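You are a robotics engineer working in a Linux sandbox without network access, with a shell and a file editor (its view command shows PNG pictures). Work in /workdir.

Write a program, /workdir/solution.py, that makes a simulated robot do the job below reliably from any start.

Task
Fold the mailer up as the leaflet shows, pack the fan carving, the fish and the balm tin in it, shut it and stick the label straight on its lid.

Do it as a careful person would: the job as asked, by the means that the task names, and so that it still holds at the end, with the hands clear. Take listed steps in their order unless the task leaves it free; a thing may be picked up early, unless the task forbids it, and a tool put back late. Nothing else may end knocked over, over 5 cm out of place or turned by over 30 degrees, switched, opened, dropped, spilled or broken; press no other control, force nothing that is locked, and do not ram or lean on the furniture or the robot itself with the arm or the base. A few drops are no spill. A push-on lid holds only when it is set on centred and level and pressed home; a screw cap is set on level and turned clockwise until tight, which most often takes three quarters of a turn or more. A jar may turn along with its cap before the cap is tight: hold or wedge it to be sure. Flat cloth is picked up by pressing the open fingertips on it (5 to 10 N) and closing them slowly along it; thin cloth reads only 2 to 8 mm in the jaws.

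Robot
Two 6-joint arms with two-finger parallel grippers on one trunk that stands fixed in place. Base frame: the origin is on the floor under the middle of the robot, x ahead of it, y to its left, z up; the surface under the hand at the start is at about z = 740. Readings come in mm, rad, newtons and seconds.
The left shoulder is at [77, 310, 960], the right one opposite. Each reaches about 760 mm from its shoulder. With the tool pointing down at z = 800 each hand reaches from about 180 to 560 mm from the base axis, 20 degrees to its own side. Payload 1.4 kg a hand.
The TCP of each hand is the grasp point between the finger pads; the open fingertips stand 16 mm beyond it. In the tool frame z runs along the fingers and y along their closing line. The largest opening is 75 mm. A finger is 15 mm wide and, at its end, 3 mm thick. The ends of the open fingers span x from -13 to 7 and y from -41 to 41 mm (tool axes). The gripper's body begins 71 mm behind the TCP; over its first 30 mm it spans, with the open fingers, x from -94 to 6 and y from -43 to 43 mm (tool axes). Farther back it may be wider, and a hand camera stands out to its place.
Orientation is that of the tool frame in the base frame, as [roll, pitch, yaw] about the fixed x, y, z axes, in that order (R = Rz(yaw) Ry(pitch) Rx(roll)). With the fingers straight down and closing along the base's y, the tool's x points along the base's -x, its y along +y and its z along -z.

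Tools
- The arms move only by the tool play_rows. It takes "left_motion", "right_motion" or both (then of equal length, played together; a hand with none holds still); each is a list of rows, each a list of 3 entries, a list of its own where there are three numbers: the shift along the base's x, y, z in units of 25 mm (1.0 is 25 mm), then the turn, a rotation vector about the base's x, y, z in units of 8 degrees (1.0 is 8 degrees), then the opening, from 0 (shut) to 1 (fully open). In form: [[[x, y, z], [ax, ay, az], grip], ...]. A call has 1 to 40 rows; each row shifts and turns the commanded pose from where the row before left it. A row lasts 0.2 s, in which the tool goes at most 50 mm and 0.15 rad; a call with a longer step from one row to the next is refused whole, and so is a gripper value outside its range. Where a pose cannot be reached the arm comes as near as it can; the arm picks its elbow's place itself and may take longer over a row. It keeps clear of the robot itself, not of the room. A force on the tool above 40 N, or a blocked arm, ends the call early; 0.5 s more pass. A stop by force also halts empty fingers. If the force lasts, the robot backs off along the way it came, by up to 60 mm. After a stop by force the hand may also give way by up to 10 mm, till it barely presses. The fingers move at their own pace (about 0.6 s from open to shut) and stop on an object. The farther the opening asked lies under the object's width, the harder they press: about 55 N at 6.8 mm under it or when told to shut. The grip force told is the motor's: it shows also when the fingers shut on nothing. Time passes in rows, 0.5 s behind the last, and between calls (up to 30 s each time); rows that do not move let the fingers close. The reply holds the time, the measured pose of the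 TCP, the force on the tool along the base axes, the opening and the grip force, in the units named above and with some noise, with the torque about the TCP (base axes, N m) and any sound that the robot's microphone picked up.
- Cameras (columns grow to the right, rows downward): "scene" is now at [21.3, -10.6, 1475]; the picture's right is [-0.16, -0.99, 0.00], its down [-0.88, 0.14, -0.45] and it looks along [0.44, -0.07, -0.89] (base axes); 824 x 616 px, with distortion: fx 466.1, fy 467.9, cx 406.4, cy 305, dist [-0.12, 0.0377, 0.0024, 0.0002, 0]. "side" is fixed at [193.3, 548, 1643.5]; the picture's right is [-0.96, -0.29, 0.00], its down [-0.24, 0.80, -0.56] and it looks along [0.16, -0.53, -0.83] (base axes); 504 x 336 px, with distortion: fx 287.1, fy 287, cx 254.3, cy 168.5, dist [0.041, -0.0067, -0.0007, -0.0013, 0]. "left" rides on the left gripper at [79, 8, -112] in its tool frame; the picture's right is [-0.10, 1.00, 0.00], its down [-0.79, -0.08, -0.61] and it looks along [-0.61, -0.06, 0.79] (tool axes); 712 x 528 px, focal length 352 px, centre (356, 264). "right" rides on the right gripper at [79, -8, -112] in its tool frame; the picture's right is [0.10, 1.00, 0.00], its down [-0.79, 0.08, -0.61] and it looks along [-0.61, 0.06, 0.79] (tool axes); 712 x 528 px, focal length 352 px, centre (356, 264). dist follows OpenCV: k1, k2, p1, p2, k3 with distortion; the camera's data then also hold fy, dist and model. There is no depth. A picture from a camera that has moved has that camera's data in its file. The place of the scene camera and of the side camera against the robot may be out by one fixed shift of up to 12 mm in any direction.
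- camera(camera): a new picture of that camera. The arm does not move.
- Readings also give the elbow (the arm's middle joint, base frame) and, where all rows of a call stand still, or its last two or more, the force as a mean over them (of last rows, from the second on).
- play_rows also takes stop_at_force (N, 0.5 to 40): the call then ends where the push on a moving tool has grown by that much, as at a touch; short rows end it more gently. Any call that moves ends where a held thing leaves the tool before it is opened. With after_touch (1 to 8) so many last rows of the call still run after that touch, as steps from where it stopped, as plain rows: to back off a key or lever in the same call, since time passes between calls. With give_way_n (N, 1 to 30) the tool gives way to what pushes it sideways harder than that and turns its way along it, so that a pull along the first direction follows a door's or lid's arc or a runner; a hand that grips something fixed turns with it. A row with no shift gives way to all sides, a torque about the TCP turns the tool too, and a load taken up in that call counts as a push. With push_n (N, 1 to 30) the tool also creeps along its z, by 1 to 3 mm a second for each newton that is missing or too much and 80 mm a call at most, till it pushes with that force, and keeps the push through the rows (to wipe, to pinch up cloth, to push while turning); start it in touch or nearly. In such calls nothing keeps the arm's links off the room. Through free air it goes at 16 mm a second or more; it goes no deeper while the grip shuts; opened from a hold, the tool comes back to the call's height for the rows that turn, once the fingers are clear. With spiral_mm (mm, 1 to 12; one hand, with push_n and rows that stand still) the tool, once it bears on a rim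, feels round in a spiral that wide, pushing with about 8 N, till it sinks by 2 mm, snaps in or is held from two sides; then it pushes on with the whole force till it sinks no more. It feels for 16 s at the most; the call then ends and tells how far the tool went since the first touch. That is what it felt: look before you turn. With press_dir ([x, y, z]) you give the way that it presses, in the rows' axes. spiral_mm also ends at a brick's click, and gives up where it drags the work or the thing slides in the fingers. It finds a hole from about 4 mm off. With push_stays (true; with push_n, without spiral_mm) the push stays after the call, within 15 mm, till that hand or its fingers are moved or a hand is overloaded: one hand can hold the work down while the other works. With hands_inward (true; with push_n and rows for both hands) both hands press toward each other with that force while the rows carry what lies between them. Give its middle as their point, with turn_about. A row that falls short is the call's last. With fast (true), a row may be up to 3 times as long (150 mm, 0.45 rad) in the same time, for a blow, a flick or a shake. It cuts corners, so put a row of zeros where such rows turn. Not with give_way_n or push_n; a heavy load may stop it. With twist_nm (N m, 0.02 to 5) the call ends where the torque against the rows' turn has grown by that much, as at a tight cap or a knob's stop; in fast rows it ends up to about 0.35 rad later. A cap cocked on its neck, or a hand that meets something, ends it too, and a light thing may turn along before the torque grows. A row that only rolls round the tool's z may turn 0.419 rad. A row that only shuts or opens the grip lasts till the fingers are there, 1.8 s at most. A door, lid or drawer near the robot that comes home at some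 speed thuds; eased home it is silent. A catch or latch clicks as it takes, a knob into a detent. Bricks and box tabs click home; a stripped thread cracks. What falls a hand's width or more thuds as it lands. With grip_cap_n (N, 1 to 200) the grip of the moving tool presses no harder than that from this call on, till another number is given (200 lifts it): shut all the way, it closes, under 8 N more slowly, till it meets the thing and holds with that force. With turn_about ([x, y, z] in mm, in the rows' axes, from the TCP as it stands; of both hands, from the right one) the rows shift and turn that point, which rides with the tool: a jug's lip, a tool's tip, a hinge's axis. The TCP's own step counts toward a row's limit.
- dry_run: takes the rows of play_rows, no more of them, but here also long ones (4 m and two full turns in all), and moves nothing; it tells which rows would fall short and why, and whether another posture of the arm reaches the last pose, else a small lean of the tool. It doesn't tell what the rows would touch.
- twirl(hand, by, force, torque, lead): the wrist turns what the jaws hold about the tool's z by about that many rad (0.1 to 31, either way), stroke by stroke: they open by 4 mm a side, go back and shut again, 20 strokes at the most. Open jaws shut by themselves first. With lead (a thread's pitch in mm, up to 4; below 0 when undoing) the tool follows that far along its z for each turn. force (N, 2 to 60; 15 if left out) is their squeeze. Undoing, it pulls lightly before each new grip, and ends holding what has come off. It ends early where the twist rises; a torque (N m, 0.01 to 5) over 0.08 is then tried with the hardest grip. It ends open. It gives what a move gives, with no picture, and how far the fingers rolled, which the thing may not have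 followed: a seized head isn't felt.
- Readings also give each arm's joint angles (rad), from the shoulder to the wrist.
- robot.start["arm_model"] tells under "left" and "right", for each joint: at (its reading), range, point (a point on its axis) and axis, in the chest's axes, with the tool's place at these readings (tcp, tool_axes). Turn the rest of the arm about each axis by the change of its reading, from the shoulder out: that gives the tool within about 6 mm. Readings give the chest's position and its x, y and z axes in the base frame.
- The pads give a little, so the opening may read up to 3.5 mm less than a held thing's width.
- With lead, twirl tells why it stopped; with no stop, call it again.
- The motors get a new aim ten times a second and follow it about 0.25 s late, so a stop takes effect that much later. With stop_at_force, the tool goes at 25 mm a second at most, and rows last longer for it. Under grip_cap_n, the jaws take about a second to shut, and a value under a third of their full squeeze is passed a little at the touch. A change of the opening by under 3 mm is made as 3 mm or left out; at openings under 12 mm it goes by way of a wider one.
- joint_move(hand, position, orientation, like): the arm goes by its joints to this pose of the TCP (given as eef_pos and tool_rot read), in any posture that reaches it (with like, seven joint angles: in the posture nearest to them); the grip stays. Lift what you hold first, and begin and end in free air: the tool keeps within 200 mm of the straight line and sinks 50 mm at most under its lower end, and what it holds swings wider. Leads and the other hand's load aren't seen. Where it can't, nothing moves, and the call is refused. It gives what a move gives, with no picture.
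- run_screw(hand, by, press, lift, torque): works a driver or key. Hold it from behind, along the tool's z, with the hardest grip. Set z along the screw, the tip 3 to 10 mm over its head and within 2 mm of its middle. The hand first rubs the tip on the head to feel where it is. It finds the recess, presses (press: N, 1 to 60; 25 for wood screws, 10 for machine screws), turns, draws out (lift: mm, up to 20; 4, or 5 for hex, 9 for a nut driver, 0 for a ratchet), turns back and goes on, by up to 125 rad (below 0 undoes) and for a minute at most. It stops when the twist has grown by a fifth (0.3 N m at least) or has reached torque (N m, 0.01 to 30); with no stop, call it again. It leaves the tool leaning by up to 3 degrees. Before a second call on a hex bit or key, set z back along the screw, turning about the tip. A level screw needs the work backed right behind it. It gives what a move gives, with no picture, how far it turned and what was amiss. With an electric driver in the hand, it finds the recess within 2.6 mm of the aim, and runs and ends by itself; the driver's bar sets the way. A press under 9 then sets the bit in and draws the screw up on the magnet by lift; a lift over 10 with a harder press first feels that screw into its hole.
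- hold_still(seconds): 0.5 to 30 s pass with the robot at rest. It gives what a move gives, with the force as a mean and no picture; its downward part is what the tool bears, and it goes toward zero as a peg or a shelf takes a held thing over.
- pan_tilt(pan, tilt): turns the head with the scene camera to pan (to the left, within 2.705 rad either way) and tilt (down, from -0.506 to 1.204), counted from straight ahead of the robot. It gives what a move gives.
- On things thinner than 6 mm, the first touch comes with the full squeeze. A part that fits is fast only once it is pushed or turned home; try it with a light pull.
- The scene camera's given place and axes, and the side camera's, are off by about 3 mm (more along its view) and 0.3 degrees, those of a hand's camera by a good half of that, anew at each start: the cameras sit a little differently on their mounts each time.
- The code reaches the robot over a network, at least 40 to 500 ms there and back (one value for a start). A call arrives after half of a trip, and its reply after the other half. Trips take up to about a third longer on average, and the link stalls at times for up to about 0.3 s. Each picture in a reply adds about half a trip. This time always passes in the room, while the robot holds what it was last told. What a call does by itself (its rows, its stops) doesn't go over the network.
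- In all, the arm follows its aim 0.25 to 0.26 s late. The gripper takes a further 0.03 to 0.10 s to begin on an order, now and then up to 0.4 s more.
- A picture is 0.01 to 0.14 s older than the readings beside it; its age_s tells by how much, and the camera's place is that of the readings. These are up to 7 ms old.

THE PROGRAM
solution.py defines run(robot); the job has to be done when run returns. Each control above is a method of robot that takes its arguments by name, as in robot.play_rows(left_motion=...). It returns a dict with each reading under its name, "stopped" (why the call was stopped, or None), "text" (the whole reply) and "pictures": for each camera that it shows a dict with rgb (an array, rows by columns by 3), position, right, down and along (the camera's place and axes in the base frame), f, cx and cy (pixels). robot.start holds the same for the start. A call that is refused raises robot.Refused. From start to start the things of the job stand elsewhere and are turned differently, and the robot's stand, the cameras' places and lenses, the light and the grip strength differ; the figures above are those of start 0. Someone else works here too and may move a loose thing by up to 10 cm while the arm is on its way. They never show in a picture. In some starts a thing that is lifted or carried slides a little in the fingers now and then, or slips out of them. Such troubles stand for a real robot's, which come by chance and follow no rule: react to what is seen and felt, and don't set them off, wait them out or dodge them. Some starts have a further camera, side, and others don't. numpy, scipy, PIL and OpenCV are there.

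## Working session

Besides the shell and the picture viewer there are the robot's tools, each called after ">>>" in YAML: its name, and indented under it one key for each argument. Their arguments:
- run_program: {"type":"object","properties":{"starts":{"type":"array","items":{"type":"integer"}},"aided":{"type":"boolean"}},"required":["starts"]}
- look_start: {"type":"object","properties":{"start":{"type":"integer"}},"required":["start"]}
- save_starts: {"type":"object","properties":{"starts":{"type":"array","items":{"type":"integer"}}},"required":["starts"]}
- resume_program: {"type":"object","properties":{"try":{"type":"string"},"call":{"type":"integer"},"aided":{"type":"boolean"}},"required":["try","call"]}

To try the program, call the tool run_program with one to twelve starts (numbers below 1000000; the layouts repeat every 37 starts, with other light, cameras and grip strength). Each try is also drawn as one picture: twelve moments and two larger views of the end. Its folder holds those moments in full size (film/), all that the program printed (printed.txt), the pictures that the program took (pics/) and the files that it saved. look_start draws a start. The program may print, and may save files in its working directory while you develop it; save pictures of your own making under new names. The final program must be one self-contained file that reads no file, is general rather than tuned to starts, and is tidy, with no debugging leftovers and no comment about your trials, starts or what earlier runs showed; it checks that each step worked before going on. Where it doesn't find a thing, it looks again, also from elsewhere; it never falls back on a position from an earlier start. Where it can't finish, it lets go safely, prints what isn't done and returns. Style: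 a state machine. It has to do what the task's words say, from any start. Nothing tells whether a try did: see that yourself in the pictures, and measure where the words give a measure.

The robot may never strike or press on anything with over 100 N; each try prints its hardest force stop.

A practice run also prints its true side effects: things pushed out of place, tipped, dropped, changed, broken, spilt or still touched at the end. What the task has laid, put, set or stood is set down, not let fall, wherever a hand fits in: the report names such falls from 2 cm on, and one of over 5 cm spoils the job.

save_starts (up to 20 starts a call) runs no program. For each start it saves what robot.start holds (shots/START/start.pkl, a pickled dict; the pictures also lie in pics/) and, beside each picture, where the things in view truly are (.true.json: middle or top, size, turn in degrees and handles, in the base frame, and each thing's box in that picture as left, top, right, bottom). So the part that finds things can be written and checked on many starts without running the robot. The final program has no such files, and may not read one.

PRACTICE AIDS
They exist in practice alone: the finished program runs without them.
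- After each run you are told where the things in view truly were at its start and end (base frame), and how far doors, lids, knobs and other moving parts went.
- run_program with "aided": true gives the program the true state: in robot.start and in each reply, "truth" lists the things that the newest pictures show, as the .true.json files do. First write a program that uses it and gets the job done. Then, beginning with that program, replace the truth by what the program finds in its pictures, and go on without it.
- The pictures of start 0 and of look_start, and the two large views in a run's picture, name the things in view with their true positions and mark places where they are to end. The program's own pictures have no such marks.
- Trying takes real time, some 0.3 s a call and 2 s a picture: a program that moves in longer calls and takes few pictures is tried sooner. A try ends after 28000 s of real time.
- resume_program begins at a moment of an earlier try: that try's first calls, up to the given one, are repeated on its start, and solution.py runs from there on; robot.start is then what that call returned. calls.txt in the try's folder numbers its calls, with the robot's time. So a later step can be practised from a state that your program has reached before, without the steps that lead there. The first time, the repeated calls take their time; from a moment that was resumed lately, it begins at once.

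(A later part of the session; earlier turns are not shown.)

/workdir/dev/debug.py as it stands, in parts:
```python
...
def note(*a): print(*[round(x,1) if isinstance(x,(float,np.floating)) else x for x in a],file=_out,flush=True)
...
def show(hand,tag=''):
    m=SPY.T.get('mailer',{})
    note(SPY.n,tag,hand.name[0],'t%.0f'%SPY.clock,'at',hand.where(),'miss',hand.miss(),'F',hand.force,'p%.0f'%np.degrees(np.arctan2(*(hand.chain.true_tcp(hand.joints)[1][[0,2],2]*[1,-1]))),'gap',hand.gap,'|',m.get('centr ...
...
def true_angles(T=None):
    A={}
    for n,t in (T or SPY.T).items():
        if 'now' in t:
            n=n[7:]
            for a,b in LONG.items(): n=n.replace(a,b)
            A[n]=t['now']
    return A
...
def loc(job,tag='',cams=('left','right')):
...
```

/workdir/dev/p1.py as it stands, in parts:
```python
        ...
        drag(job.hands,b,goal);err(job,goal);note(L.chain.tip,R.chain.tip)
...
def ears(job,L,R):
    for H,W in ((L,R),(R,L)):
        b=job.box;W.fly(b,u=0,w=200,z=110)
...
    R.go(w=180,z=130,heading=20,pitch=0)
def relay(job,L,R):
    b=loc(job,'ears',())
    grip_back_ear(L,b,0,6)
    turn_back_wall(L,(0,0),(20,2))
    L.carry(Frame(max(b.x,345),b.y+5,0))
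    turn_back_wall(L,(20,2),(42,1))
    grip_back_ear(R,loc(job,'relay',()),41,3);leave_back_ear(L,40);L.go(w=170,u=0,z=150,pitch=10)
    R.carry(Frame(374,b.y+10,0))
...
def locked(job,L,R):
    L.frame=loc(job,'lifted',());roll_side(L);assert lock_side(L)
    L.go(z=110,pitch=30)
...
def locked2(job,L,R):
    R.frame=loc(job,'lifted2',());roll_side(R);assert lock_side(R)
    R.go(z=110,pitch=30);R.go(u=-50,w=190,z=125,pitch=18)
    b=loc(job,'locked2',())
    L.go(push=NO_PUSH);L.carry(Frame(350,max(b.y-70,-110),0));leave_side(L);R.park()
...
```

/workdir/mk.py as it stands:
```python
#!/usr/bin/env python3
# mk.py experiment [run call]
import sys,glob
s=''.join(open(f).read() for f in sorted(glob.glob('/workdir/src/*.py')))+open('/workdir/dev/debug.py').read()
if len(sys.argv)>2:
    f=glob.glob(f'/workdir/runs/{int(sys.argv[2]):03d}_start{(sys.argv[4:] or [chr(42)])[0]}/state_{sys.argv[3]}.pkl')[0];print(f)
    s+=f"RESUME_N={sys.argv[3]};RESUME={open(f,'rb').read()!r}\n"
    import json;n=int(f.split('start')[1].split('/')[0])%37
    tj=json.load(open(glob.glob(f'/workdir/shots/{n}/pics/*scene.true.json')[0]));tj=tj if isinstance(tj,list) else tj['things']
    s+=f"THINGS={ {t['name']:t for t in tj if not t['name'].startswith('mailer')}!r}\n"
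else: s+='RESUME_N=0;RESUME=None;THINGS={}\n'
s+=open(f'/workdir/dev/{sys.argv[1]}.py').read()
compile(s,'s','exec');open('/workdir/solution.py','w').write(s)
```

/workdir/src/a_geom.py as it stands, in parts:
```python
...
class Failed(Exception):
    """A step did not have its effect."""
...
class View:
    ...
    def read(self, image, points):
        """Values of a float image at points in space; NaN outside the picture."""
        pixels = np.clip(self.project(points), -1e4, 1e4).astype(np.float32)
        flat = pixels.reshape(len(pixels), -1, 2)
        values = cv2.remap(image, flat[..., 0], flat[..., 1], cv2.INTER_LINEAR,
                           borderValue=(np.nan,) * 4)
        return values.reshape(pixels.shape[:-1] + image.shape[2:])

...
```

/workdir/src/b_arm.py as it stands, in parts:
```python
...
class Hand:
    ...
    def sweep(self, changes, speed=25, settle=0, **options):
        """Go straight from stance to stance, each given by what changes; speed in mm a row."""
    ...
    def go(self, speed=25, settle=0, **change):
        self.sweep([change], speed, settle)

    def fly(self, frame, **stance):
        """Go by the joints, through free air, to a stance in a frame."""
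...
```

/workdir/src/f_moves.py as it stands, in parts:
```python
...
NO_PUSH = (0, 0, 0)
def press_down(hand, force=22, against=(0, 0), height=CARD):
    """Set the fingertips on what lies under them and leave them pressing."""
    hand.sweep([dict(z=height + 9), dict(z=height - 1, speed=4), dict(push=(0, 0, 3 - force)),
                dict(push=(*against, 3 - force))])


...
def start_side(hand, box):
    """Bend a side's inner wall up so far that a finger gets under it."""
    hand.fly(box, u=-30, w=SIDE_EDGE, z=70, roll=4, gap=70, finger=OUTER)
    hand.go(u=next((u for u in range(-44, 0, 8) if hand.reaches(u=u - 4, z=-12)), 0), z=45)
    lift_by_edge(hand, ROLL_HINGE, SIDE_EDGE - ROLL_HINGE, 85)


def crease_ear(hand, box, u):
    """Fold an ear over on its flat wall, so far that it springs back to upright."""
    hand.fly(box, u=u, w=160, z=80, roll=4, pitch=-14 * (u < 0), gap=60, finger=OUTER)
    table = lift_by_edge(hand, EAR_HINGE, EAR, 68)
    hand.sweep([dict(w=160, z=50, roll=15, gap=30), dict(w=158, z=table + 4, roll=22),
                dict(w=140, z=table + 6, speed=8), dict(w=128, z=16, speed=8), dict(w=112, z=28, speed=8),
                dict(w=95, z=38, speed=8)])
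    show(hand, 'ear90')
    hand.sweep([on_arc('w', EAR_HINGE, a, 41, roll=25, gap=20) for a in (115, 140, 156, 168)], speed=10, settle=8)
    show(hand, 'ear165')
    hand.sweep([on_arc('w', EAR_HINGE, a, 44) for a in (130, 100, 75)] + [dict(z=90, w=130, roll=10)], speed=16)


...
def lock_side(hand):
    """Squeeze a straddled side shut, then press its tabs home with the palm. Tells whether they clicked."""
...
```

```bash
cd /workdir; d=$(ls -d runs/* | tail -1); cut -c1-220 $d/out.txt
```

```text
90 [-1.5  0.7 19.1] l t91 at [-0.1 80.5  2.3] miss [-0.1  0.5 -0.7] F [ 0.9 -0.4  9.4] p0 gap 8.0 | [305.0, -23.0, 741.0] -93.0 0 
104 [-0.6  1.  14.2] r t100 at [ 0.5 80.   2.3] miss [0.5 0.  4.5] F [-1.6 -1.1  7.9] p0 gap 8.0 | [305.0, -23.0, 741.0] -93.0 0 
113 LOC  314 -19 -3 moved [0.2 0. ] 
125 table -0.2 r t117 at [-37.7 255.6  -0.2] miss [-1.7 -0.4  2.6] F [ 2.  -0.3 12.7] p0 gap 70.0 | [305.0, -23.0, 741.0] -93.0 0 
127 lifted r t123 at [-37.3 244.3  27.3] miss [-1.3 -1.2  0.4] F [ 0.9 -8.4 -1.7] p-0 gap 71.2 | [305.0, -23.0, 741.0] -93.0 0 Ri=10 Rt=10
  NEAR 135 right label 12 step 2/3 finger
  NEAR 137 right label 11 step 2/3 body
  NEAR 139 right label 10 step 0/1 body
139 table -0.4 r t129 at [-28.9 254.1  -0.4] miss [-0.9 -1.9  1.8] F [ 1.6  0.9 10.3] p0 gap 70.0 | [306.0, -23.0, 741.0] -93.0 0 
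  NEAR 141 right label 10 step 4/27 body
141 lifted r t135 at [-28.3 243.9  28. ] miss [-0.3 -1.5  1.2] F [ 1.6 -8.4 -1. ] p-0 gap 70.8 | [306.0, -23.0, 741.0] -93.0 0 Ri=11 Rt=11
146 LOC  315 -19 -3 moved [ 0.6 -0.4] 
156 table -0.4 r t144 at [-84.2 158.   -0.4] miss [-0.2 -0.5  2.9] F [ 2.9 -1.5 13.7] p-14 gap 59.2 | [306.0, -24.0, 741.0] -93.0 0 
158 lifted r t150 at [-84.4 145.9  18.2] miss [-0.4 -4.3  1.2] F [-0.5 -6.6 -2.5] p-14 gap 59.6 | [306.0, -24.0, 741.0] -93.0 0 Rfe=18
168 table 0.2 r t156 at [-84.3 157.6   0.2] miss [-0.3 -0.9  1.9] F [ 2.2 -0.3  7.3] p-14 gap 59.2 | [306.0, -24.0, 741.0] -93.0 0 Rfe=3
170 lifted r t162 at [-82.9 145.3  18.6] miss [ 1.1 -5.   1. ] F [-0.5 -6.4 -2.3] p-14 gap 59.6 | [306.0, -24.0, 741.0] -93.0 0 Rfe=21
173 LOC  315 -20 -3 moved [ 0.  -0.6] Rfe=6
186 table -0.5 r t171 at [-43.3 257.4  -0.5] miss [0.7 1.4 3.2] F [ 1.4  0.3 18.5] p0 gap 70.0 | [306.0, -24.0, 741.0] -93.0 0 Rfe=6
188 lifted r t177 at [-41.2 187.   73.2] miss [ 2.8  5.5 -2.5] F [-3.3 -3.2  2. ] p1 gap 70.4 | [306.0, -24.0, 741.0] -93.0 0 Rfe=6 Ri=65 Rt=18
190  r t178 at [-42.7 195.4  85.3] miss [1.3 3.8 0.4] F [ 0.5  0.4 -3.8] p1 gap 70.4 | [306.0, -24.0, 741.0] -93.0 0 Rfe=6 Ri=54 Ro=9 Rt=13
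201 LOC  315 -20 -3 moved [0.2 0. ] Rfe=6 Ri=30 Rt=4
213 table -0.4 l t199 at [-37.6 255.8  -0.4] miss [-1.6 -0.2  0.5] F [-0.5 -0.2  4.2] p-0 gap 70.4 | [306.0, -24.0, 741.0] -93.0 0 Rfe=6 Rt=4
215 lifted l t206 at [-38.1 244.8  25.7] miss [-2.1 -0.7 -1. ] F [ 1.   8.1 -1.5] p-1 gap 71.2 | [306.0, -24.0, 741.0] -93.0 0 Li=10 Lt=10 Rfe=6 Rt=4
227 table -1.0 l t212 at [-30.8 253.9  -1. ] miss [-2.8 -2.1 -0. ] F [-1.9 -0.1 10.8] p-0 gap 70.4 | [306.0, -24.0, 741.0] -93.0 0 Rfe=6 Rt=4
229 lifted l t218 at [-30.8 244.5  24.8] miss [-2.8 -0.9 -1.3] F [ 1.5 10.8 -0.7] p-0 gap 71.2 | [306.0, -24.0, 741.0] -93.0 0 Li=10 Lt=10 Rfe=6 Rt=4
234 LOC  315 -20 -3 moved [0.2 0. ] Rfe=6 Rt=4
244 table -0.5 l t226 at [-86.1 156.2  -0.5] miss [-2.1 -2.3  2. ] F [ 1.4  1.  11.9] p-14 gap 59.2 | [306.0, -24.0, 741.0] -93.0 0 Rfe=6 Rt=4
246 lifted l t233 at [-86.5 147.4  17.4] miss [-2.5 -2.9  0.5] F [-0.4  9.1 -2.2] p-15 gap 60.0 | [306.0, -24.0, 741.0] -93.0 0 Lfe=17 Rfe=6 Rt=4
258 table -0.0 l t239 at [-85.3 157.   -0. ] miss [-1.3 -1.5  2. ] F [0.6 0.4 8.7] p-14 gap 59.2 | [306.0, -24.0, 741.0] -93.0 0 Lfe=2 Rfe=6 Rt=4
260 lifted l t245 at [-85.2 147.   17.3] miss [-1.2 -3.3 -0. ] F [ 0.1  9.2 -1.6] p-15 gap 60.0 | [306.0, -24.0, 741.0] -93.0 0 Lfe=20 Rfe=6 Rt=4
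263 LOC  315 -19 -3 moved [0.2 0.6] Lfe=5 Rfe=6 Rt=4
276 table -0.9 l t254 at [-44.7 255.9  -0.9] miss [-0.7 -0.1  1.7] F [-1.2 -1.2 13.9] p-0 gap 70.4 | [306.0, -23.0, 741.0] -93.0 0 Lfe=5 Rfe=6 Rt=4
278 lifted l t260 at [-42.8 187.   71.1] miss [ 1.2  5.4 -4.2] F [-3.8  3.4  1. ] p0 gap 70.4 | [306.0, -23.0, 741.0] -93.0 0 Lfe=5 Li=67 Lt=16 Rfe=6 Rt=4
280  l t261 at [-43.8 195.5  83.5] miss [ 0.2  3.9 -1. ] F [ 2.  -0.1 -3.1] p0 gap 70.4 | [306.0, -23.0, 741.0] -93.0 0 Lfe=5 Li=56 Lo=10 Lt=11 Rfe=6 Rt=4
```

```bash
cd /workdir; python3 - <<'EOF'
s=open('dev/p1.py').read()
a=s.index('def ears');b=s.index('def relay')
s=s[:a]+'''def need(low,*names):
    a=true_angles();v=sum(a.get(n,0) for n in names)
    if v<low and all(n in true_angles(SPY.now) for n in names): raise Failed(f'{names} only {v}')
def ears(job,L,R):
    for H,W in ((L,R),(R,L)):
        b=job.box;W.fly(b,u=0,w=200,z=110)
        H.fly(b,u=-15,w=48,z=90,heading=85,pitch=30,gap=74);press_down(H,20,(0,-4))
        start_side(W,loc(job,'held',()));W.go(z=105,w=205,u=-20)
        b=loc(job,'started',(W.name,));need(22,W.name+' inner',W.name+' top')
        crease_ear(W,b,-84);show(W,'ear done')
        W.go(w=170,z=105,u=0,pitch=0);H.sweep([dict(push=NO_PUSH),dict(z=20),dict(u=45)]);press_down(H,20,(0,-4))
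        b=loc(job,'front ear',(W.name,));need(75,W.name+' front ear')
        crease_ear(W,b,88);show(W,'ear done')
        H.sweep([dict(push=NO_PUSH),dict(z=90),dict(w=120)]);loc(job,'back ear',());need(75,W.name+' back ear')
    R.go(w=180,z=130,heading=20,pitch=0)
'''+s[b:]
s=s.replace("note('LOCK',lock_side(L))","assert lock_side(L)").replace("note('LOCK',lock_side(R))","assert lock_side(R)")
open('dev/p1.py','w').write(s)
s=open('src/f_moves.py').read()
s=s.replace("for a in (115, 140, 156, 168)], speed=10)","for a in (115, 140, 156, 168)], speed=10, settle=8)")
open('src/f_moves.py','w').write(s)
EOF
./mk.py p1
```

```text
(no output)
```

>>> run_program:
  starts: [23,20,22,26,19,17]
  aided: true

```text
start 23: the program ran to its end; ended at 128 s after 139 calls; force stops 0; side effects: parcel is still touched; picture: runs/075_start23/film.png
truly, at the start (base frame, mm): mailer middle [305.0, -23.0, 741.0], turned -93.0 degrees; fan carving middle [521.0, 282.0, 757.0], turned -100.0 degrees; mailer inside top [309.0, -23.0, 743.0], turned -93.0 degrees; fish middle [442.0, 296.0, 757.0], turned -100.0 degrees; balm tin middle [363.0, 309.0, 757.0], turned -100.0 degrees; label middle [410.0, -311.0, 815.0], turned -89.0 degrees; mailer left inner wall middle [317.0, 191.0, 741.0], turned to 0.0 degrees (shut 90.0, open 0.0); mailer front wall middle [207.0, -18.0, 741.0], turned to 0.0 degrees (shut 90.0, open 0.0); mailer left wall top middle [314.0, 152.0, 741.0], turned to 0.0 degrees (shut 90.0, open 0.0); mailer left outer wall middle [312.0, 112.0, 741.0], turned to 0.0 degrees (shut 90.0, open 0.0); mailer right front ear middle [202.0, -140.0, 741.0], turned to -0.0 degrees (shut 90.0, open 0.0); mailer right outer wall middle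 [298.0, -158.0, 741.0], turned to 0.0 degrees (shut 90.0, open 0.0); order board middle [442.0, 295.0, 744.0], turned -100.0 degrees; mailer back wall middle [403.0, -28.0, 741.0], turned to -0.0 degrees (shut 90.0, open 0.0); mailer left front ear middle [215.0, 105.0, 741.0], turned to -0.0 degrees (shut 90.0, open 0.0); mailer left back ear middle [408.0, 94.0, 741.0], turned to 0.0 degrees (shut 90.0, open 0.0)
truly, at the end (base frame, mm): mailer middle [306.0, -22.0, 741.0], turned -92.0 degrees; fan carving middle [521.0, 282.0, 757.0], turned -100.0 degrees; mailer inside top [310.0, -23.0, 743.0], turned -92.0 degrees; fish middle [442.0, 296.0, 757.0], turned -100.0 degrees; balm tin middle [363.0, 309.0, 757.0], turned -100.0 degrees; label middle [410.0, -311.0, 815.0], turned -89.0 degrees; mailer left outer wall middle [312.0, 113.0, 741.0], turned to 0.0 degrees (shut 90.0, open 0.0); mailer front wall middle [209.0, -18.0, 742.0], turned to 0.0 degrees (shut 90.0, open 0.0); mailer left front ear middle [215.0, 104.0, 742.0], turned to 0.0 degrees (shut 90.0, open 0.0); mailer left wall top middle [314.0, 152.0, 742.0], turned to 0.3 degrees (shut 90.0, open 0.0); mailer right wall top middle [299.0, -197.0, 742.0], turned to -1.2 degrees (shut 90.0, open 0.0); mailer back wall middle [404.0, -27.0, 741.0], turned to 0.0 degrees (shut 90.0, open 0.0); mailer right outer wall middle [301.0, -157.0, 742.0], turned to 0.6 degrees (shut 90.0, open 0.0); mailer left back ear middle [408.0, 96.0, 742.0], turned to 0.0 degrees (shut 90.0, open 0.0); mailer right inner wall middle [297.0, -236.0, 742.0], turned to 0.1 degrees (shut 90.0, open 0.0); mailer right front ear middle [205.0, -141.0, 742.0], turned to 0.0 degrees (shut 90.0, open 0.0)
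truly, parts that move: mailer left inner wall turns from 90 (shut) to 0 (open) degrees: 0 at the start, 0 to 0 on the way, -0 at the end; mailer front wall turns from 90 (shut) to 0 (open) degrees: 0 at the start, 0 to 0 on the way, 0 at the end; mailer left wall top turns from 90 (shut) to 0 (open) degrees: 0 at the start, 0 to 0.3 on the way, 0.3 at the end; mailer left outer wall turns from 90 (shut) to 0 (open) degrees: 0 at the start, 0 to 0 on the way, 0 at the end; mailer right front ear turns from 90 (shut) to 0 (open) degrees: -0 at the start, -0 to -0 on the way, 0 at the end; mailer right outer wall turns from 90 (shut) to 0 (open) degrees: 0 at the start, 0 to 0.6 on the way, 0.6 at the end; mailer back wall turns from 90 (shut) to 0 (open) degrees: -0 at the start, -0 to -0 on the way, 0 at the end; mailer left front ear turns from 90 (shut) to 0 (open) degrees: -0 at the start, -0 to -0 on the way, 0 at the end

start 20: the program ran to its end; ended at 273 s after 220 calls; force stops 0; side effects: parcel is still touched; picture: runs/075_start20/film.png
truly, at the start (base frame, mm): mailer middle [320.0, -172.0, 741.0], turned -90.0 degrees; fan carving middle [550.0, 165.0, 757.0], turned -90.0 degrees; mailer inside top [324.0, -172.0, 743.0], turned -90.0 degrees; fish middle [470.0, 166.0, 757.0], turned -90.0 degrees; balm tin middle [390.0, 165.0, 757.0], turned -90.0 degrees; label middle [463.0, -490.0, 815.0], turned -98.0 degrees; mailer right outer wall middle [321.0, -307.0, 741.0], turned to 0.0 degrees (shut 90.0, open 0.0); yellow duster middle [308.0, 316.0, 758.0], its own corners [[218.0, 354.0, 741.0], [199.0, 309.0, 741.0], [398.0, 315.0, 741.0], [348.0, 385.0, 743.0]], 31% lying open; mailer right back ear middle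 [417.0, -294.0, 741.0], turned to 0.0 degrees (shut 90.0, open 0.0); mailer right wall top middle [321.0, -347.0, 741.0], turned to 0.0 degrees (shut 90.0, open 0.0); mailer back wall middle [418.0, -171.0, 741.0], turned to -0.0 degrees (shut 90.0, open 0.0); mailer right inner wall middle [321.0, -386.0, 741.0], turned to 0.0 degrees (shut 90.0, open 0.0); mailer right front ear middle [224.0, -295.0, 741.0], turned to -0.0 degrees (shut 90.0, open 0.0); mailer front wall middle [222.0, -172.0, 741.0], turned to 0.0 degrees (shut 90.0, open 0.0); mailer right lid wing middle [515.0, -285.0, 741.0], turned to 0.0 degrees (shut 90.0, open 0.0); mailer lid middle [515.0, -171.0, 741.0], turned to -0.0 degrees (shut 90.0, open 0.0)
truly, at the end (base frame, mm): mailer middle [321.0, -172.0, 741.0], turned -90.0 degrees; fan carving middle [550.0, 165.0, 757.0], turned -90.0 degrees; mailer inside top [325.0, -172.0, 743.0], turned -90.0 degrees; fish middle [470.0, 166.0, 757.0], turned -90.0 degrees; balm tin middle [390.0, 165.0, 757.0], turned -90.0 degrees; label middle [463.0, -490.0, 815.0], turned -98.0 degrees; mailer right outer wall middle [321.0, -307.0, 742.0], turned to 0.2 degrees (shut 90.0, open 0.0); mailer right front ear middle [225.0, -267.0, 769.0], turned to 90.2 degrees (shut 90.0, open 0.0); mailer front wall middle [223.0, -172.0, 741.0], turned to 0.0 degrees (shut 90.0, open 0.0); mailer right wall top middle [322.0, -347.0, 742.0], turned to 0.9 degrees (shut 90.0, open 0.0); mailer right back ear middle [418.0, -267.0, 769.0], turned to 88.9 degrees (shut 90.0, open 0.0); mailer left wall top middle [320.0, 3.0, 742.0], turned to -0.6 degrees (shut 90.0, open 0.0); mailer left outer wall middle [320.0, -37.0, 742.0], turned to 0.3 degrees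 (shut 90.0, open 0.0); mailer back wall middle [419.0, -171.0, 741.0], turned to 0.0 degrees (shut 90.0, open 0.0); mailer left inner wall middle [320.0, 42.0, 742.0], turned to 0.5 degrees (shut 90.0, open 0.0); mailer right inner wall middle [322.0, -380.0, 762.0], turned to 32.7 degrees (shut 90.0, open 0.0)
truly, parts that move: mailer right outer wall turns from 90 (shut) to 0 (open) degrees: 0 at the start, 0 to 12.2 on the way, 0.2 at the end; mailer right back ear turns from 90 (shut) to 0 (open) degrees: 0 at the start, 0 to 171.7 on the way, 88.9 at the end; mailer right wall top turns from 90 (shut) to 0 (open) degrees: 0 at the start, 0 to 13.3 on the way, 0.9 at the end; mailer back wall turns from 90 (shut) to 0 (open) degrees: -0 at the start, -0 to -0 on the way, 0 at the end; mailer right inner wall turns from 90 (shut) to 0 (open) degrees: 0 at the start, 0 to 69.2 on the way, 32.7 at the end; mailer right front ear turns from 90 (shut) to 0 (open) degrees: -0 at the start, -0 to 171.1 on the way, 90.2 at the end; mailer front wall turns from 90 (shut) to 0 (open) degrees: 0 at the start, 0 to 0.4 on the way, 0 at the end; mailer right lid wing turns from 90 (shut) to 0 (open) degrees: 0 at the start, 0 to 0 on the way, 0 at the end

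start 22: the program ran to its end; ended at 130 s after 141 calls; force stops 0; side effects: parcel is still touched; picture: runs/075_start22/film.png
truly, at the start (base frame, mm): mailer middle [362.0, 27.0, 741.0], turned -96.0 degrees; fan carving middle [614.0, 365.0, 757.0], turned -91.0 degrees; mailer inside top [366.0, 27.0, 743.0], turned -96.0 degrees; fish middle [534.0, 368.0, 757.0], turned -91.0 degrees; balm tin middle [454.0, 369.0, 757.0], turned -91.0 degrees; label middle [513.0, -291.0, 815.0], turned -97.0 degrees; mailer right front ear middle [254.0, -85.0, 741.0], turned to -0.0 degrees (shut 90.0, open 0.0); mailer front wall middle [265.0, 37.0, 741.0], turned to 0.0 degrees (shut 90.0, open 0.0); mailer right outer wall middle [349.0, -107.0, 741.0], turned to 0.0 degrees (shut 90.0, open 0.0); mailer right wall top middle [345.0, -147.0, 741.0], turned to 0.0 degrees (shut 90.0, open 0.0); mailer right inner wall middle [341.0, -186.0, 741.0], turned to 0.0 degrees (shut 90.0, open 0.0); mailer right back ear middle [446.0, -104.0, 741.0], turned to 0.0 degrees (shut 90.0, open 0.0); mailer back wall middle [460.0, 17.0, 741.0], turned to -0.0 degrees (shut 90.0, open 0.0); yellow duster middle [358.0, 516.0, 758.0], its own corners [[267.0, 554.0, 741.0], [249.0, 509.0, 741.0], [448.0, 515.0, 741.0], [398.0, 585.0, 743.0]], 31% lying open; mailer left front ear middle [278.0, 159.0, 741.0], turned to -0.0 degrees (shut 90.0, open 0.0); mailer left outer wall middle [376.0, 162.0, 741.0], turned to 0.0 degrees (shut 90.0, open 0.0)
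truly, at the end (base frame, mm): mailer middle [351.0, 32.0, 741.0], turned -93.0 degrees; fan carving middle [614.0, 365.0, 757.0], turned -91.0 degrees; mailer inside top [355.0, 32.0, 743.0], turned -93.0 degrees; fish middle [534.0, 368.0, 757.0], turned -91.0 degrees; balm tin middle [454.0, 369.0, 757.0], turned -91.0 degrees; label middle [513.0, -291.0, 815.0], turned -97.0 degrees; mailer left outer wall middle [358.0, 167.0, 741.0], turned to 0.0 degrees (shut 90.0, open 0.0); mailer front wall middle [254.0, 37.0, 742.0], turned to 0.1 degrees (shut 90.0, open 0.0); mailer left front ear middle [261.0, 160.0, 742.0], turned to 0.0 degrees (shut 90.0, open 0.0); mailer left wall top middle [360.0, 207.0, 742.0], turned to 0.4 degrees (shut 90.0, open 0.0); mailer right wall top middle [342.0, -142.0, 742.0], turned to -1.3 degrees (shut 90.0, open 0.0); mailer right outer wall middle [344.0, -103.0, 742.0], turned to 0.2 degrees (shut 90.0, open 0.0); mailer back wall middle [449.0, 27.0, 741.0], turned to 0.0 degrees (shut 90.0, open 0.0); mailer left back ear middle [454.0, 150.0, 742.0], turned to 0.0 degrees (shut 90.0, open 0.0); mailer right inner wall middle [340.0, -182.0, 742.0], turned to 1.5 degrees (shut 90.0, open 0.0); mailer right front ear middle [248.0, -85.0, 742.0], turned to 0.0 degrees (shut 90.0, open 0.0)
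truly, parts that move: mailer right front ear turns from 90 (shut) to 0 (open) degrees: -0 at the start, -0 to -0 on the way, 0 at the end; mailer front wall turns from 90 (shut) to 0 (open) degrees: 0 at the start, 0 to 0.1 on the way, 0.1 at the end; mailer right outer wall turns from 90 (shut) to 0 (open) degrees: 0 at the start, 0 to 0.2 on the way, 0.2 at the end; mailer right wall top turns from 90 (shut) to 0 (open) degrees: 0 at the start, -1.3 to 0.1 on the way, -1.3 at the end; mailer right inner wall turns from 90 (shut) to 0 (open) degrees: 0 at the start, 0 to 1.5 on the way, 1.5 at the end; mailer right back ear turns from 90 (shut) to 0 (open) degrees: 0 at the start, 0 to 0 on the way, 0 at the end; mailer back wall turns from 90 (shut) to 0 (open) degrees: -0 at the start, -0 to -0 on the way, 0 at the end; mailer left front ear turns from 90 (shut) to 0 (open) degrees: -0 at the start, -0 to -0 on the way, 0 at the end

start 26: the program ran to its end; ended at 145 s after 160 calls; force stops 0; side effects: parcel is still touched; picture: runs/075_start26/film.png
truly, at the start (base frame, mm): mailer middle [409.0, -119.0, 741.0], turned -100.0 degrees; fan carving middle [625.0, 217.0, 757.0], turned -90.0 degrees; mailer inside top [413.0, -120.0, 743.0], turned -100.0 degrees; fish middle [545.0, 218.0, 757.0], turned -90.0 degrees; balm tin middle [465.0, 216.0, 757.0], turned -90.0 degrees; label middle [510.0, -450.0, 815.0], turned -90.0 degrees; yellow duster middle [358.0, 366.0, 758.0], its own corners [[268.0, 404.0, 741.0], [249.0, 359.0, 741.0], [448.0, 365.0, 741.0], [398.0, 435.0, 743.0]], 31% lying open; mailer front wall middle [313.0, -102.0, 741.0], turned to 0.0 degrees (shut 90.0, open 0.0); mailer right front ear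 middle [292.0, -222.0, 741.0], turned to -0.0 degrees (shut 90.0, open 0.0); mailer right outer wall middle [384.0, -252.0, 741.0], turned to 0.0 degrees (shut 90.0, open 0.0); mailer right wall top middle [377.0, -291.0, 741.0], turned to 0.0 degrees (shut 90.0, open 0.0); mailer left front ear middle [336.0, 19.0, 741.0], turned to -0.0 degrees (shut 90.0, open 0.0); mailer right inner wall middle [370.0, -330.0, 741.0], turned to 0.0 degrees (shut 90.0, open 0.0); mailer back wall middle [505.0, -137.0, 741.0], turned to -0.0 degrees (shut 90.0, open 0.0); mailer right back ear middle [482.0, -257.0, 741.0], turned to 0.0 degrees (shut 90.0, open 0.0); mailer left outer wall middle [433.0, 14.0, 741.0], turned to 0.0 degrees (shut 90.0, open 0.0)
truly, at the end (base frame, mm): mailer middle [355.0, -113.0, 741.0], turned -91.0 degrees; fan carving middle [625.0, 217.0, 757.0], turned -90.0 degrees; mailer inside top [359.0, -113.0, 743.0], turned -91.0 degrees; fish middle [545.0, 218.0, 757.0], turned -90.0 degrees; balm tin middle [465.0, 216.0, 757.0], turned -90.0 degrees; label middle [510.0, -450.0, 815.0], turned -90.0 degrees; mailer left outer wall middle [356.0, 22.0, 741.0], turned to 0.0 degrees (shut 90.0, open 0.0); mailer front wall middle [257.0, -112.0, 742.0], turned to 0.1 degrees (shut 90.0, open 0.0); mailer left front ear middle [260.0, 11.0, 742.0], turned to 0.0 degrees (shut 90.0, open 0.0); mailer left wall top middle [357.0, 62.0, 742.0], turned to 0.4 degrees (shut 90.0, open 0.0); mailer right wall top middle [353.0, -288.0, 742.0], turned to -0.0 degrees (shut 90.0, open 0.0); mailer back wall middle [453.0, -114.0, 741.0], turned to 0.0 degrees (shut 90.0, open 0.0); mailer left back ear middle [453.0, 9.0, 742.0], turned to 0.0 degrees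 (shut 90.0, open 0.0); mailer right outer wall middle [353.0, -248.0, 741.0], turned to 0.0 degrees (shut 90.0, open 0.0); mailer right inner wall middle [353.0, -327.0, 741.0], turned to 0.0 degrees (shut 90.0, open 0.0); mailer right front ear middle [257.0, -235.0, 742.0], turned to 0.1 degrees (shut 90.0, open 0.0)
truly, parts that move: mailer front wall turns from 90 (shut) to 0 (open) degrees: 0 at the start, 0 to 0.1 on the way, 0.1 at the end; mailer right front ear turns from 90 (shut) to 0 (open) degrees: -0 at the start, -0 to 0.1 on the way, 0.1 at the end; mailer right outer wall turns from 90 (shut) to 0 (open) degrees: 0 at the start, 0 to 0 on the way, 0 at the end; mailer right wall top turns from 90 (shut) to 0 (open) degrees: 0 at the start, 0 to 1.2 on the way, -0 at the end; mailer left front ear turns from 90 (shut) to 0 (open) degrees: -0 at the start, -0 to -0 on the way, 0 at the end; mailer right inner wall turns from 90 (shut) to 0 (open) degrees: 0 at the start, -0.1 to 0 on the way, 0 at the end; mailer back wall turns from 90 (shut) to 0 (open) degrees: -0 at the start, -0 to -0 on the way, 0 at the end; mailer right back ear turns from 90 (shut) to 0 (open) degrees: 0 at the start, 0 to 0.1 on the way, 0.1 at the end

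start 19: the program ran to its end; ended at 488 s after 450 calls; force stops 0; side effects: parcel right back ear is still touched; parcel left inner is still touched; picture: runs/075_start19/film.png
truly, at the start (base frame, mm): mailer middle [247.0, 30.0, 741.0], turned -69.0 degrees; fan carving middle [523.0, 326.0, 757.0], turned -103.0 degrees; mailer inside top [251.0, 31.0, 743.0], turned -69.0 degrees; fish middle [446.0, 345.0, 757.0], turned -103.0 degrees; balm tin middle [367.0, 363.0, 757.0], turned -103.0 degrees; label middle [411.0, -269.0, 815.0], turned -77.0 degrees; mailer left lid wing middle [388.0, 206.0, 741.0], turned to 0.0 degrees (shut 90.0, open 0.0); mailer back wall middle [339.0, 65.0, 741.0], turned to -0.0 degrees (shut 90.0, open 0.0); mailer left back ear middle [294.0, 179.0, 741.0], turned to 0.0 degrees (shut 90.0, open 0.0); mailer right outer wall middle [295.0, -96.0, 741.0], turned to 0.0 degrees (shut 90.0, open 0.0); mailer front wall middle [155.0, -5.0, 741.0], turned to 0.0 degrees (shut 90.0, open 0.0); mailer right back ear middle [381.0, -50.0, 741.0], turned to 0.0 degrees (shut 90.0, open 0.0); order board middle [445.0, 344.0, 744.0], turned -103.0 degrees; mailer right front ear middle [200.0, -119.0, 741.0], turned to -0.0 degrees (shut 90.0, open 0.0); mailer right wall top middle [309.0, -134.0, 741.0], turned to 0.0 degrees (shut 90.0, open 0.0); mailer left outer wall middle [199.0, 156.0, 741.0], turned to 0.0 degrees (shut 90.0, open 0.0)
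truly, at the end (base frame, mm): mailer middle [389.0, 48.0, 741.0], turned -95.0 degrees; fan carving middle [523.0, 326.0, 757.0], turned -103.0 degrees; mailer inside top [393.0, 48.0, 743.0], turned -95.0 degrees; fish middle [446.0, 345.0, 757.0], turned -103.0 degrees; balm tin middle [367.0, 363.0, 757.0], turned -103.0 degrees; label middle [411.0, -269.0, 815.0], turned -77.0 degrees; mailer right back ear middle [413.0, -51.0, 776.0], turned to 86.9 degrees (shut 90.0, open 0.0); mailer left inner wall middle [394.0, 108.0, 822.0], turned to 72.7 degrees (shut 90.0, open 0.0); mailer left wall top middle [397.0, 144.0, 818.0], turned to 15.8 degrees (shut 90.0, open 0.0); mailer right outer wall middle [377.0, -86.0, 742.0], turned to 0.4 degrees (shut 90.0, open 0.0); mailer left back ear middle [430.0, 135.0, 776.0], turned to 100.1 degrees (shut 90.0, open 0.0); mailer left lid wing middle [461.0, 157.0, 874.0], turned to -2.7 degrees (shut 90.0, open 0.0); mailer left outer wall middle [397.0, 146.0, 778.0], turned to 90.6 degrees (shut 90.0, open 0.0); mailer right front ear middle [320.0, -41.0, 786.0], turned to 90.3 degrees (shut 90.0, open 0.0); mailer right wall top middle [374.0, -126.0, 742.0], turned to 4.7 degrees (shut 90.0, open 0.0); mailer lid middle [449.0, 43.0, 874.0], turned to -2.3 degrees (shut 90.0, open 0.0)
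truly, parts that move: mailer left lid wing turns from 90 (shut) to 0 (open) degrees: 0 at the start, -3.1 to 0 on the way, -2.7 at the end; mailer back wall turns from 90 (shut) to 0 (open) degrees: -0 at the start, -0 to 92 on the way, 91.9 at the end; mailer left back ear turns from 90 (shut) to 0 (open) degrees: 0 at the start, 0 to 166.6 on the way, 100.1 at the end; mailer right outer wall turns from 90 (shut) to 0 (open) degrees: 0 at the start, 0 to 10.2 on the way, 0.4 at the end; mailer front wall turns from 90 (shut) to 0 (open) degrees: 0 at the start, 0 to 89.1 on the way, 50.4 at the end; mailer right back ear turns from 90 (shut) to 0 (open) degrees: 0 at the start, 0 to 165 on the way, 86.9 at the end; mailer right front ear turns from 90 (shut) to 0 (open) degrees: -0 at the start, -0 to 169.5 on the way, 90.3 at the end; mailer right wall top turns from 90 (shut) to 0 (open) degrees: 0 at the start, 0 to 19.3 on the way, 4.7 at the end

start 17: the program ran to its end; ended at 289 s after 308 calls; force stops 0; side effects: parcel is still touched; picture: runs/075_start17/film.png
truly, at the start (base frame, mm): mailer middle [350.0, -71.0, 741.0], turned -56.0 degrees; fan carving middle [609.0, 252.0, 757.0], turned -95.0 degrees; mailer inside top [354.0, -69.0, 743.0], turned -56.0 degrees; fish middle [529.0, 260.0, 757.0], turned -95.0 degrees; balm tin middle [449.0, 265.0, 757.0], turned -95.0 degrees; label middle [509.0, -395.0, 815.0], turned -85.0 degrees; mailer front wall middle [270.0, -127.0, 741.0], turned to 0.0 degrees (shut 90.0, open 0.0); mailer right front ear middle [340.0, -227.0, 741.0], turned to -0.0 degrees (shut 90.0, open 0.0); mailer right outer wall middle [427.0, -183.0, 741.0], turned to 0.0 degrees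 (shut 90.0, open 0.0); mailer left front ear middle [201.0, -25.0, 741.0], turned to -0.0 degrees (shut 90.0, open 0.0); yellow duster middle [358.0, 416.0, 758.0], its own corners [[268.0, 454.0, 741.0], [249.0, 409.0, 741.0], [448.0, 415.0, 741.0], [398.0, 485.0, 743.0]], 31% lying open; mailer right wall top middle [449.0, -216.0, 741.0], turned to 0.0 degrees (shut 90.0, open 0.0); mailer back wall middle [431.0, -16.0, 741.0], turned to -0.0 degrees (shut 90.0, open 0.0); mailer left outer wall middle [274.0, 40.0, 741.0], turned to 0.0 degrees (shut 90.0, open 0.0); mailer right back ear middle [499.0, -118.0, 741.0], turned to 0.0 degrees (shut 90.0, open 0.0); mailer right inner wall middle [471.0, -248.0, 741.0], turned to 0.0 degrees (shut 90.0, open 0.0)
truly, at the end (base frame, mm): mailer middle [342.0, -65.0, 741.0], turned -86.0 degrees; fan carving middle [609.0, 252.0, 757.0], turned -95.0 degrees; mailer inside top [346.0, -65.0, 743.0], turned -86.0 degrees; fish middle [529.0, 260.0, 757.0], turned -95.0 degrees; balm tin middle [449.0, 265.0, 757.0], turned -95.0 degrees; label middle [509.0, -395.0, 815.0], turned -85.0 degrees; mailer right outer wall middle [350.0, -200.0, 741.0], turned to 0.0 degrees (shut 90.0, open 0.0); mailer right front ear middle [251.0, -166.0, 769.0], turned to 90.8 degrees (shut 90.0, open 0.0); mailer front wall middle [244.0, -71.0, 741.0], turned to 0.0 degrees (shut 90.0, open 0.0); mailer right wall top middle [353.0, -240.0, 742.0], turned to 1.1 degrees (shut 90.0, open 0.0); mailer right back ear middle [444.0, -154.0, 769.0], turned to 89.1 degrees (shut 90.0, open 0.0); mailer left wall top middle [330.0, 109.0, 742.0], turned to -0.9 degrees (shut 90.0, open 0.0); mailer back wall middle [440.0, -59.0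, 741.0], turned to 0.0 degrees (shut 90.0, open 0.0); mailer left outer wall middle [333.0, 70.0, 742.0], turned to 0.7 degrees (shut 90.0, open 0.0); mailer left inner wall middle [328.0, 149.0, 742.0], turned to -0.5 degrees (shut 90.0, open 0.0); mailer right inner wall middle [355.0, -274.0, 760.0], turned to 29.9 degrees (shut 90.0, open 0.0)
truly, parts that move: mailer front wall turns from 90 (shut) to 0 (open) degrees: 0 at the start, 0 to 0.2 on the way, 0 at the end; mailer right front ear turns from 90 (shut) to 0 (open) degrees: -0 at the start, -0 to 170 on the way, 90.8 at the end; mailer right outer wall turns from 90 (shut) to 0 (open) degrees: 0 at the start, 0 to 12.3 on the way, 0 at the end; mailer left front ear turns from 90 (shut) to 0 (open) degrees: -0 at the start, -0 to -0 on the way, 0 at the end; mailer right wall top turns from 90 (shut) to 0 (open) degrees: 0 at the start, 0 to 14 on the way, 1.1 at the end; mailer back wall turns from 90 (shut) to 0 (open) degrees: -0 at the start, -0 to -0 on the way, 0 at the end; mailer left outer wall turns from 90 (shut) to 0 (open) degrees: 0 at the start, 0 to 0.7 on the way, 0.7 at the end; mailer right back ear turns from 90 (shut) to 0 (open) degrees: 0 at the start, 0 to 171.6 on the way, 89.1 at the end
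```

```bash
cd /workdir; for d in $(ls -d runs/* | tail -6); do echo "#### $d"; grep -E "saved" $d/out.txt | awk '{printf "%s:%s ",$3,$4}'; echo; grep -E "STOP|SOUND|Error|Failed:|END|LEAN" $d/out.txt | cut -c1-130; done
```

```text
#### runs/075_start17
78:surveyed 190:dragged 
<run_path>.Failed: ('left inner', 'left top') only -1.4
#### runs/075_start19
76:surveyed 187:dragged 357:ears 385:relay 408:pinched 419:pinned 430:lifted 
  LEAN 0 left hand would fall short: row 1 (row 1: the arm would meet the robot's body; short by 20.0 mm and 0.105 rad;
AssertionError
#### runs/075_start20
78:surveyed 108:dragged 
<run_path>.Failed: ('left inner', 'left top') only -0.09999999999999998
#### runs/075_start22
86:surveyed 112:dragged 
<run_path>.Failed: ('right inner', 'right top') only 0.19999999999999996
#### runs/075_start23
82:surveyed 110:dragged 
<run_path>.Failed: ('right inner', 'right top') only -1.0999999999999999
#### runs/075_start26
78:surveyed 133:dragged 
<run_path>.Failed: ('right inner', 'right top') only 0.0
```

```bash
cd /workdir; for s in 23 22 26 20 17 19; do echo "## $s"; grep -A4 -E "LOC held" runs/075_start$s/out.txt | grep -vE "NEAR|^--|Trace|File" | cut -c1-190; done; grep -A1 "LOC drag" runs/075_start1[79]/out.txt | cut -d: -f2- | cut -c1-100
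```

```text
## 23
117 LOC held 315 -18 -2 moved [0. 0.] 
130 table -0.0 r t119 at [-46. 255.  -0.] miss [-2.  -1.   2.7] F [ 0.   0.8 13.2] p-0 gap 70.0 | [306.0, -22.0, 741.0] -92.0 0 
132 lifted r t125 at [-37.9 179.7  72.6] miss [ 6.1 -1.8 -3.6] F [-3.5 -2.2  0.2] p2 gap 70.4 | [306.0, -22.0, 741.0] -92.0 0 Ro=1 Rt=-1
137 LOC started 315 -18 -3 moved [ 0.4 -0.4] Ro=1 Rt=-1
relay,pinched,pinned,lifted,locked,swapped,lifted2,locked2,packed,placed,tucked,wings,shut,peeled,stuck])
## 22
119 LOC held 351 34 -2 moved [-0.   0.1] 
132 table -0.6 r t122 at [-44.1 255.2  -0.6] miss [-0.1 -0.8 -0. ] F [-1.9 -1.1  7.9] p0 gap 70.6 | [351.0, 32.0, 741.0] -93.0 0 
134 lifted r t128 at [-43.8 186.   69.9] miss [ 0.2  4.5 -5.7] F [-3.7 -2.9  0.3] p0 gap 70.6 | [351.0, 32.0, 741.0] -93.0 0 Ri=2 Rt=-1
139 LOC started 351 34 -2 moved [ 0.2 -0.4] Ri=2 Rt=-1
relay,pinched,pinned,lifted,locked,swapped,lifted2,locked2,packed,placed,tucked,wings,shut,peeled,stuck])
## 26
140 LOC held 359 -115 -0 moved [-0.2  0.1] Rt=1
151 table 1.8 r t136 at [-43.8 254.7   1.8] miss [ 0.2 -1.3  1.8] F [ 0.2  0.  11.2] p0 gap 69.8 | [355.0, -113.0, 741.0] -91.0 0 
153 lifted r t142 at [-41.  177.7  73.8] miss [ 3.  -3.8 -4.3] F [-1.9 -1.3 -1.3] p1 gap 70.1 | [355.0, -113.0, 741.0] -91.0 0 
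158 LOC started 359 -115 -0 moved [ 0.  -0.4] 
ed,dragged,ears,relay,pinched,pinned,lifted,locked,swapped,lifted2,locked2,packed,placed,tucked,wings,shut,peeled,stuck])
## 20
115 LOC held 311 -172 0 moved [0.1 0.1] 
128 table -0.3 r t154 at [-44.1 256.2  -0.3] miss [-0.1  0.2  2.2] F [-0.2  1.1 10.7] p0 gap 69.4 | [320.0, -172.0, 741.0] -90.0 0 
130 lifted r t160 at [-41.7 180.8  72.5] miss [ 2.3 -0.7 -3.4] F [ 3.3 -2.6 -0.8] p1 gap 69.6 | [320.0, -172.0, 741.0] -90.0 0 Ri=69 Ro=5 Rt=13
135 LOC started 311 -172 -0 moved [-0.  -0.4] Ri=33 Rt=1
144 table 0.4 r t172 at [-85.2 158.    0.4] miss [-1.2 -0.5  2. ] F [ 2.5 -0.6  9.4] p-14 gap 59.5 | [320.0, -172.0, 741.0] -90.0 0 Ri=33 Rt=1
194 LOC held 311 -173 0 moved [ 0.  -0.1] Rbe=89 Rfe=90 Ri=33 Rt=1
211 table -3.1 l t261 at [-43.5 256.7  -3.1] miss [0.5 0.7 1.2] F [-0.6 -0.7  7.4] p0 gap 69.6 | [321.0, -172.0, 741.0] -90.0 0 Rbe=89 Rfe=90 Rt=1
213 lifted l t268 at [-42.2 186.5  65. ] miss [ 1.8  4.9 -8.2] F [-2.8  4.3  0.3] p1 gap 69.6 | [321.0, -172.0, 741.0] -90.0 0 Lt=-1 Rbe=89 Rfe=90 Rt=1
218 LOC started 311 -172 0 moved [0.2 0.4] Lt=-1 Rbe=89 Rfe=90 Ri=33 Rt=1
,relay,pinched,pinned,lifted,locked,swapped,lifted2,locked2,packed,placed,tucked,wings,shut,peeled,stuck])
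## 17
197 LOC held 346 -57 4 moved [ 0.7 -0.1] 
214 table -3.0 r t187 at [-44.4 255.9  -3. ] miss [-0.4 -0.1  0.9] F [-2.   1.3 13.4] p-0 gap 69.8 | [340.0, -64.0, 741.0] -86.0 0 
216 lifted r t194 at [-44.2 184.6  67.6] miss [-0.2  3.1 -5.5] F [-1.7 -2.4 -0.4] p-0 gap 70.1 | [340.0, -64.0, 741.0] -86.0 0 Ri=65 Ro=6 Rt=14
221 LOC started 346 -58 4 moved [ 0.1 -0.8] Ri=30 Rt=1
236 table -2.8 r t206 at [-84.8 158.4  -2.8] miss [-0.8 -0.1  1.4] F [ 1.5 -1.1 12.1] p-14 gap 60.2 | [341.0, -65.0, 741.0] -86.0 0 Ri=30 Rt=1
284 LOC held 347 -58 4 moved [-0. -0.] Rbe=89 Rfe=91 Ri=30 Rt=1
299 table -1.5 l t280 at [-44.9 255.8  -1.5] miss [-0.9 -0.2  3. ] F [0.4 0.3 9.4] p0 gap 69.8 | [342.0, -65.0, 741.0] -86.0 0 Rbe=89 Rfe=91 Rt=1
301 lifted l t286 at [-40.6 182.6  69.2] miss [ 3.4  1.  -5.5] F [-3.3  2.9  0.4] p1 gap 69.8 | [342.0, -65.0, 741.0] -86.0 0 Lo=1 Lt=-1 Rbe=89 Rfe=91 Rt=1
306 LOC started 347 -58 4 moved [ 0.2 -0. ] Lo=1 Lt=-1 Rbe=89 Rfe=91 Ri=30 Rt=1
yed,dragged,ears,relay,pinched,pinned,lifted,locked,swapped,lifted2,locked2,packed,placed,tucked,wings,shut,peeled,stuck])
## 19
194 LOC held 290 37 5 moved [3.1 0.2] 
277 LOC held 291 35 5 moved [0.1 0. ] Rbe=88 Rfe=93 Ri=29 Rt=5
294 table -1.0 l t299 at [-12.8 257.   -1. ] miss [-0.8  1.   1. ] F [ 1.2 -0.5  5.9] p0 gap 69.8 | [296.0, 34.0, 741.0] -85.0 0 Rbe=88 Rfe=93 Rt=5
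296 lifted l t305 at [-11.3 189.3  72.4] miss [ 0.7  7.8 -2.9] F [-2.7  3.8  1.5] p1 gap 70.0 | [296.0, 34.0, 741.0] -85.0 0 Li=57 Lo=3 Lt=22 Rbe=88 Rfe=93 Rt=5
301 LOC started 291 36 5 moved [0.7 0.5] Li=25 Lt=6 Rbe=88 Rfe=93 Ri=29 Rt=5
312 table -0.8 l t316 at [-84.9 159.   -0.8] miss [-0.9  0.5  1.8] F [ 1.1  0.8 12.7] p-14 gap 59.9 | [296.0, 34.0, 741.0] -85.0 0 Li=25 Lt=6 Rbe=88 Rfe=93 Rt=5
79 LOC drag 356 -64 35 moved [0. 0.] 
runs/075_start17/out.txt-   box err [-0.1  0.6] 11.5
--
106 LOC drag 345 -58 11 moved [-5.9 11. ] 
runs/075_start17/out.txt-   box err [-1.1  2. ] 9.1
--
133 LOC drag 344 -57 9 moved [-0.7  1.5] 
runs/075_start17/out.txt-   box err [0.2 2.3] 6.7
--
162 LOC drag 345 -57 7 moved [1.4 0.1] 
runs/075_start17/out.txt-   box err [0.9 2.3] 4.5
--
77 LOC drag 242 32 21 moved [-0. -0.] 
 row 1 (row 1: the arm would meet the robot's body; short by 20.0 mm and 0.105 rad;
--
105 LOC drag 271 34 13 moved [27.8 -8.5] 
runs/075_start19/out.txt-   box err [-20.7  -1. ] 9.4
--
134 LOC drag 282 36 9 moved [11.5 -0.6] 
runs/075_start19/out.txt-   box err [-16.  -1.] 7.0
--
161 LOC drag 287 36 7 moved [ 4.6 -0.7] 
runs/075_start19/out.txt-   box err [-13.   -0.3] 5.2
```

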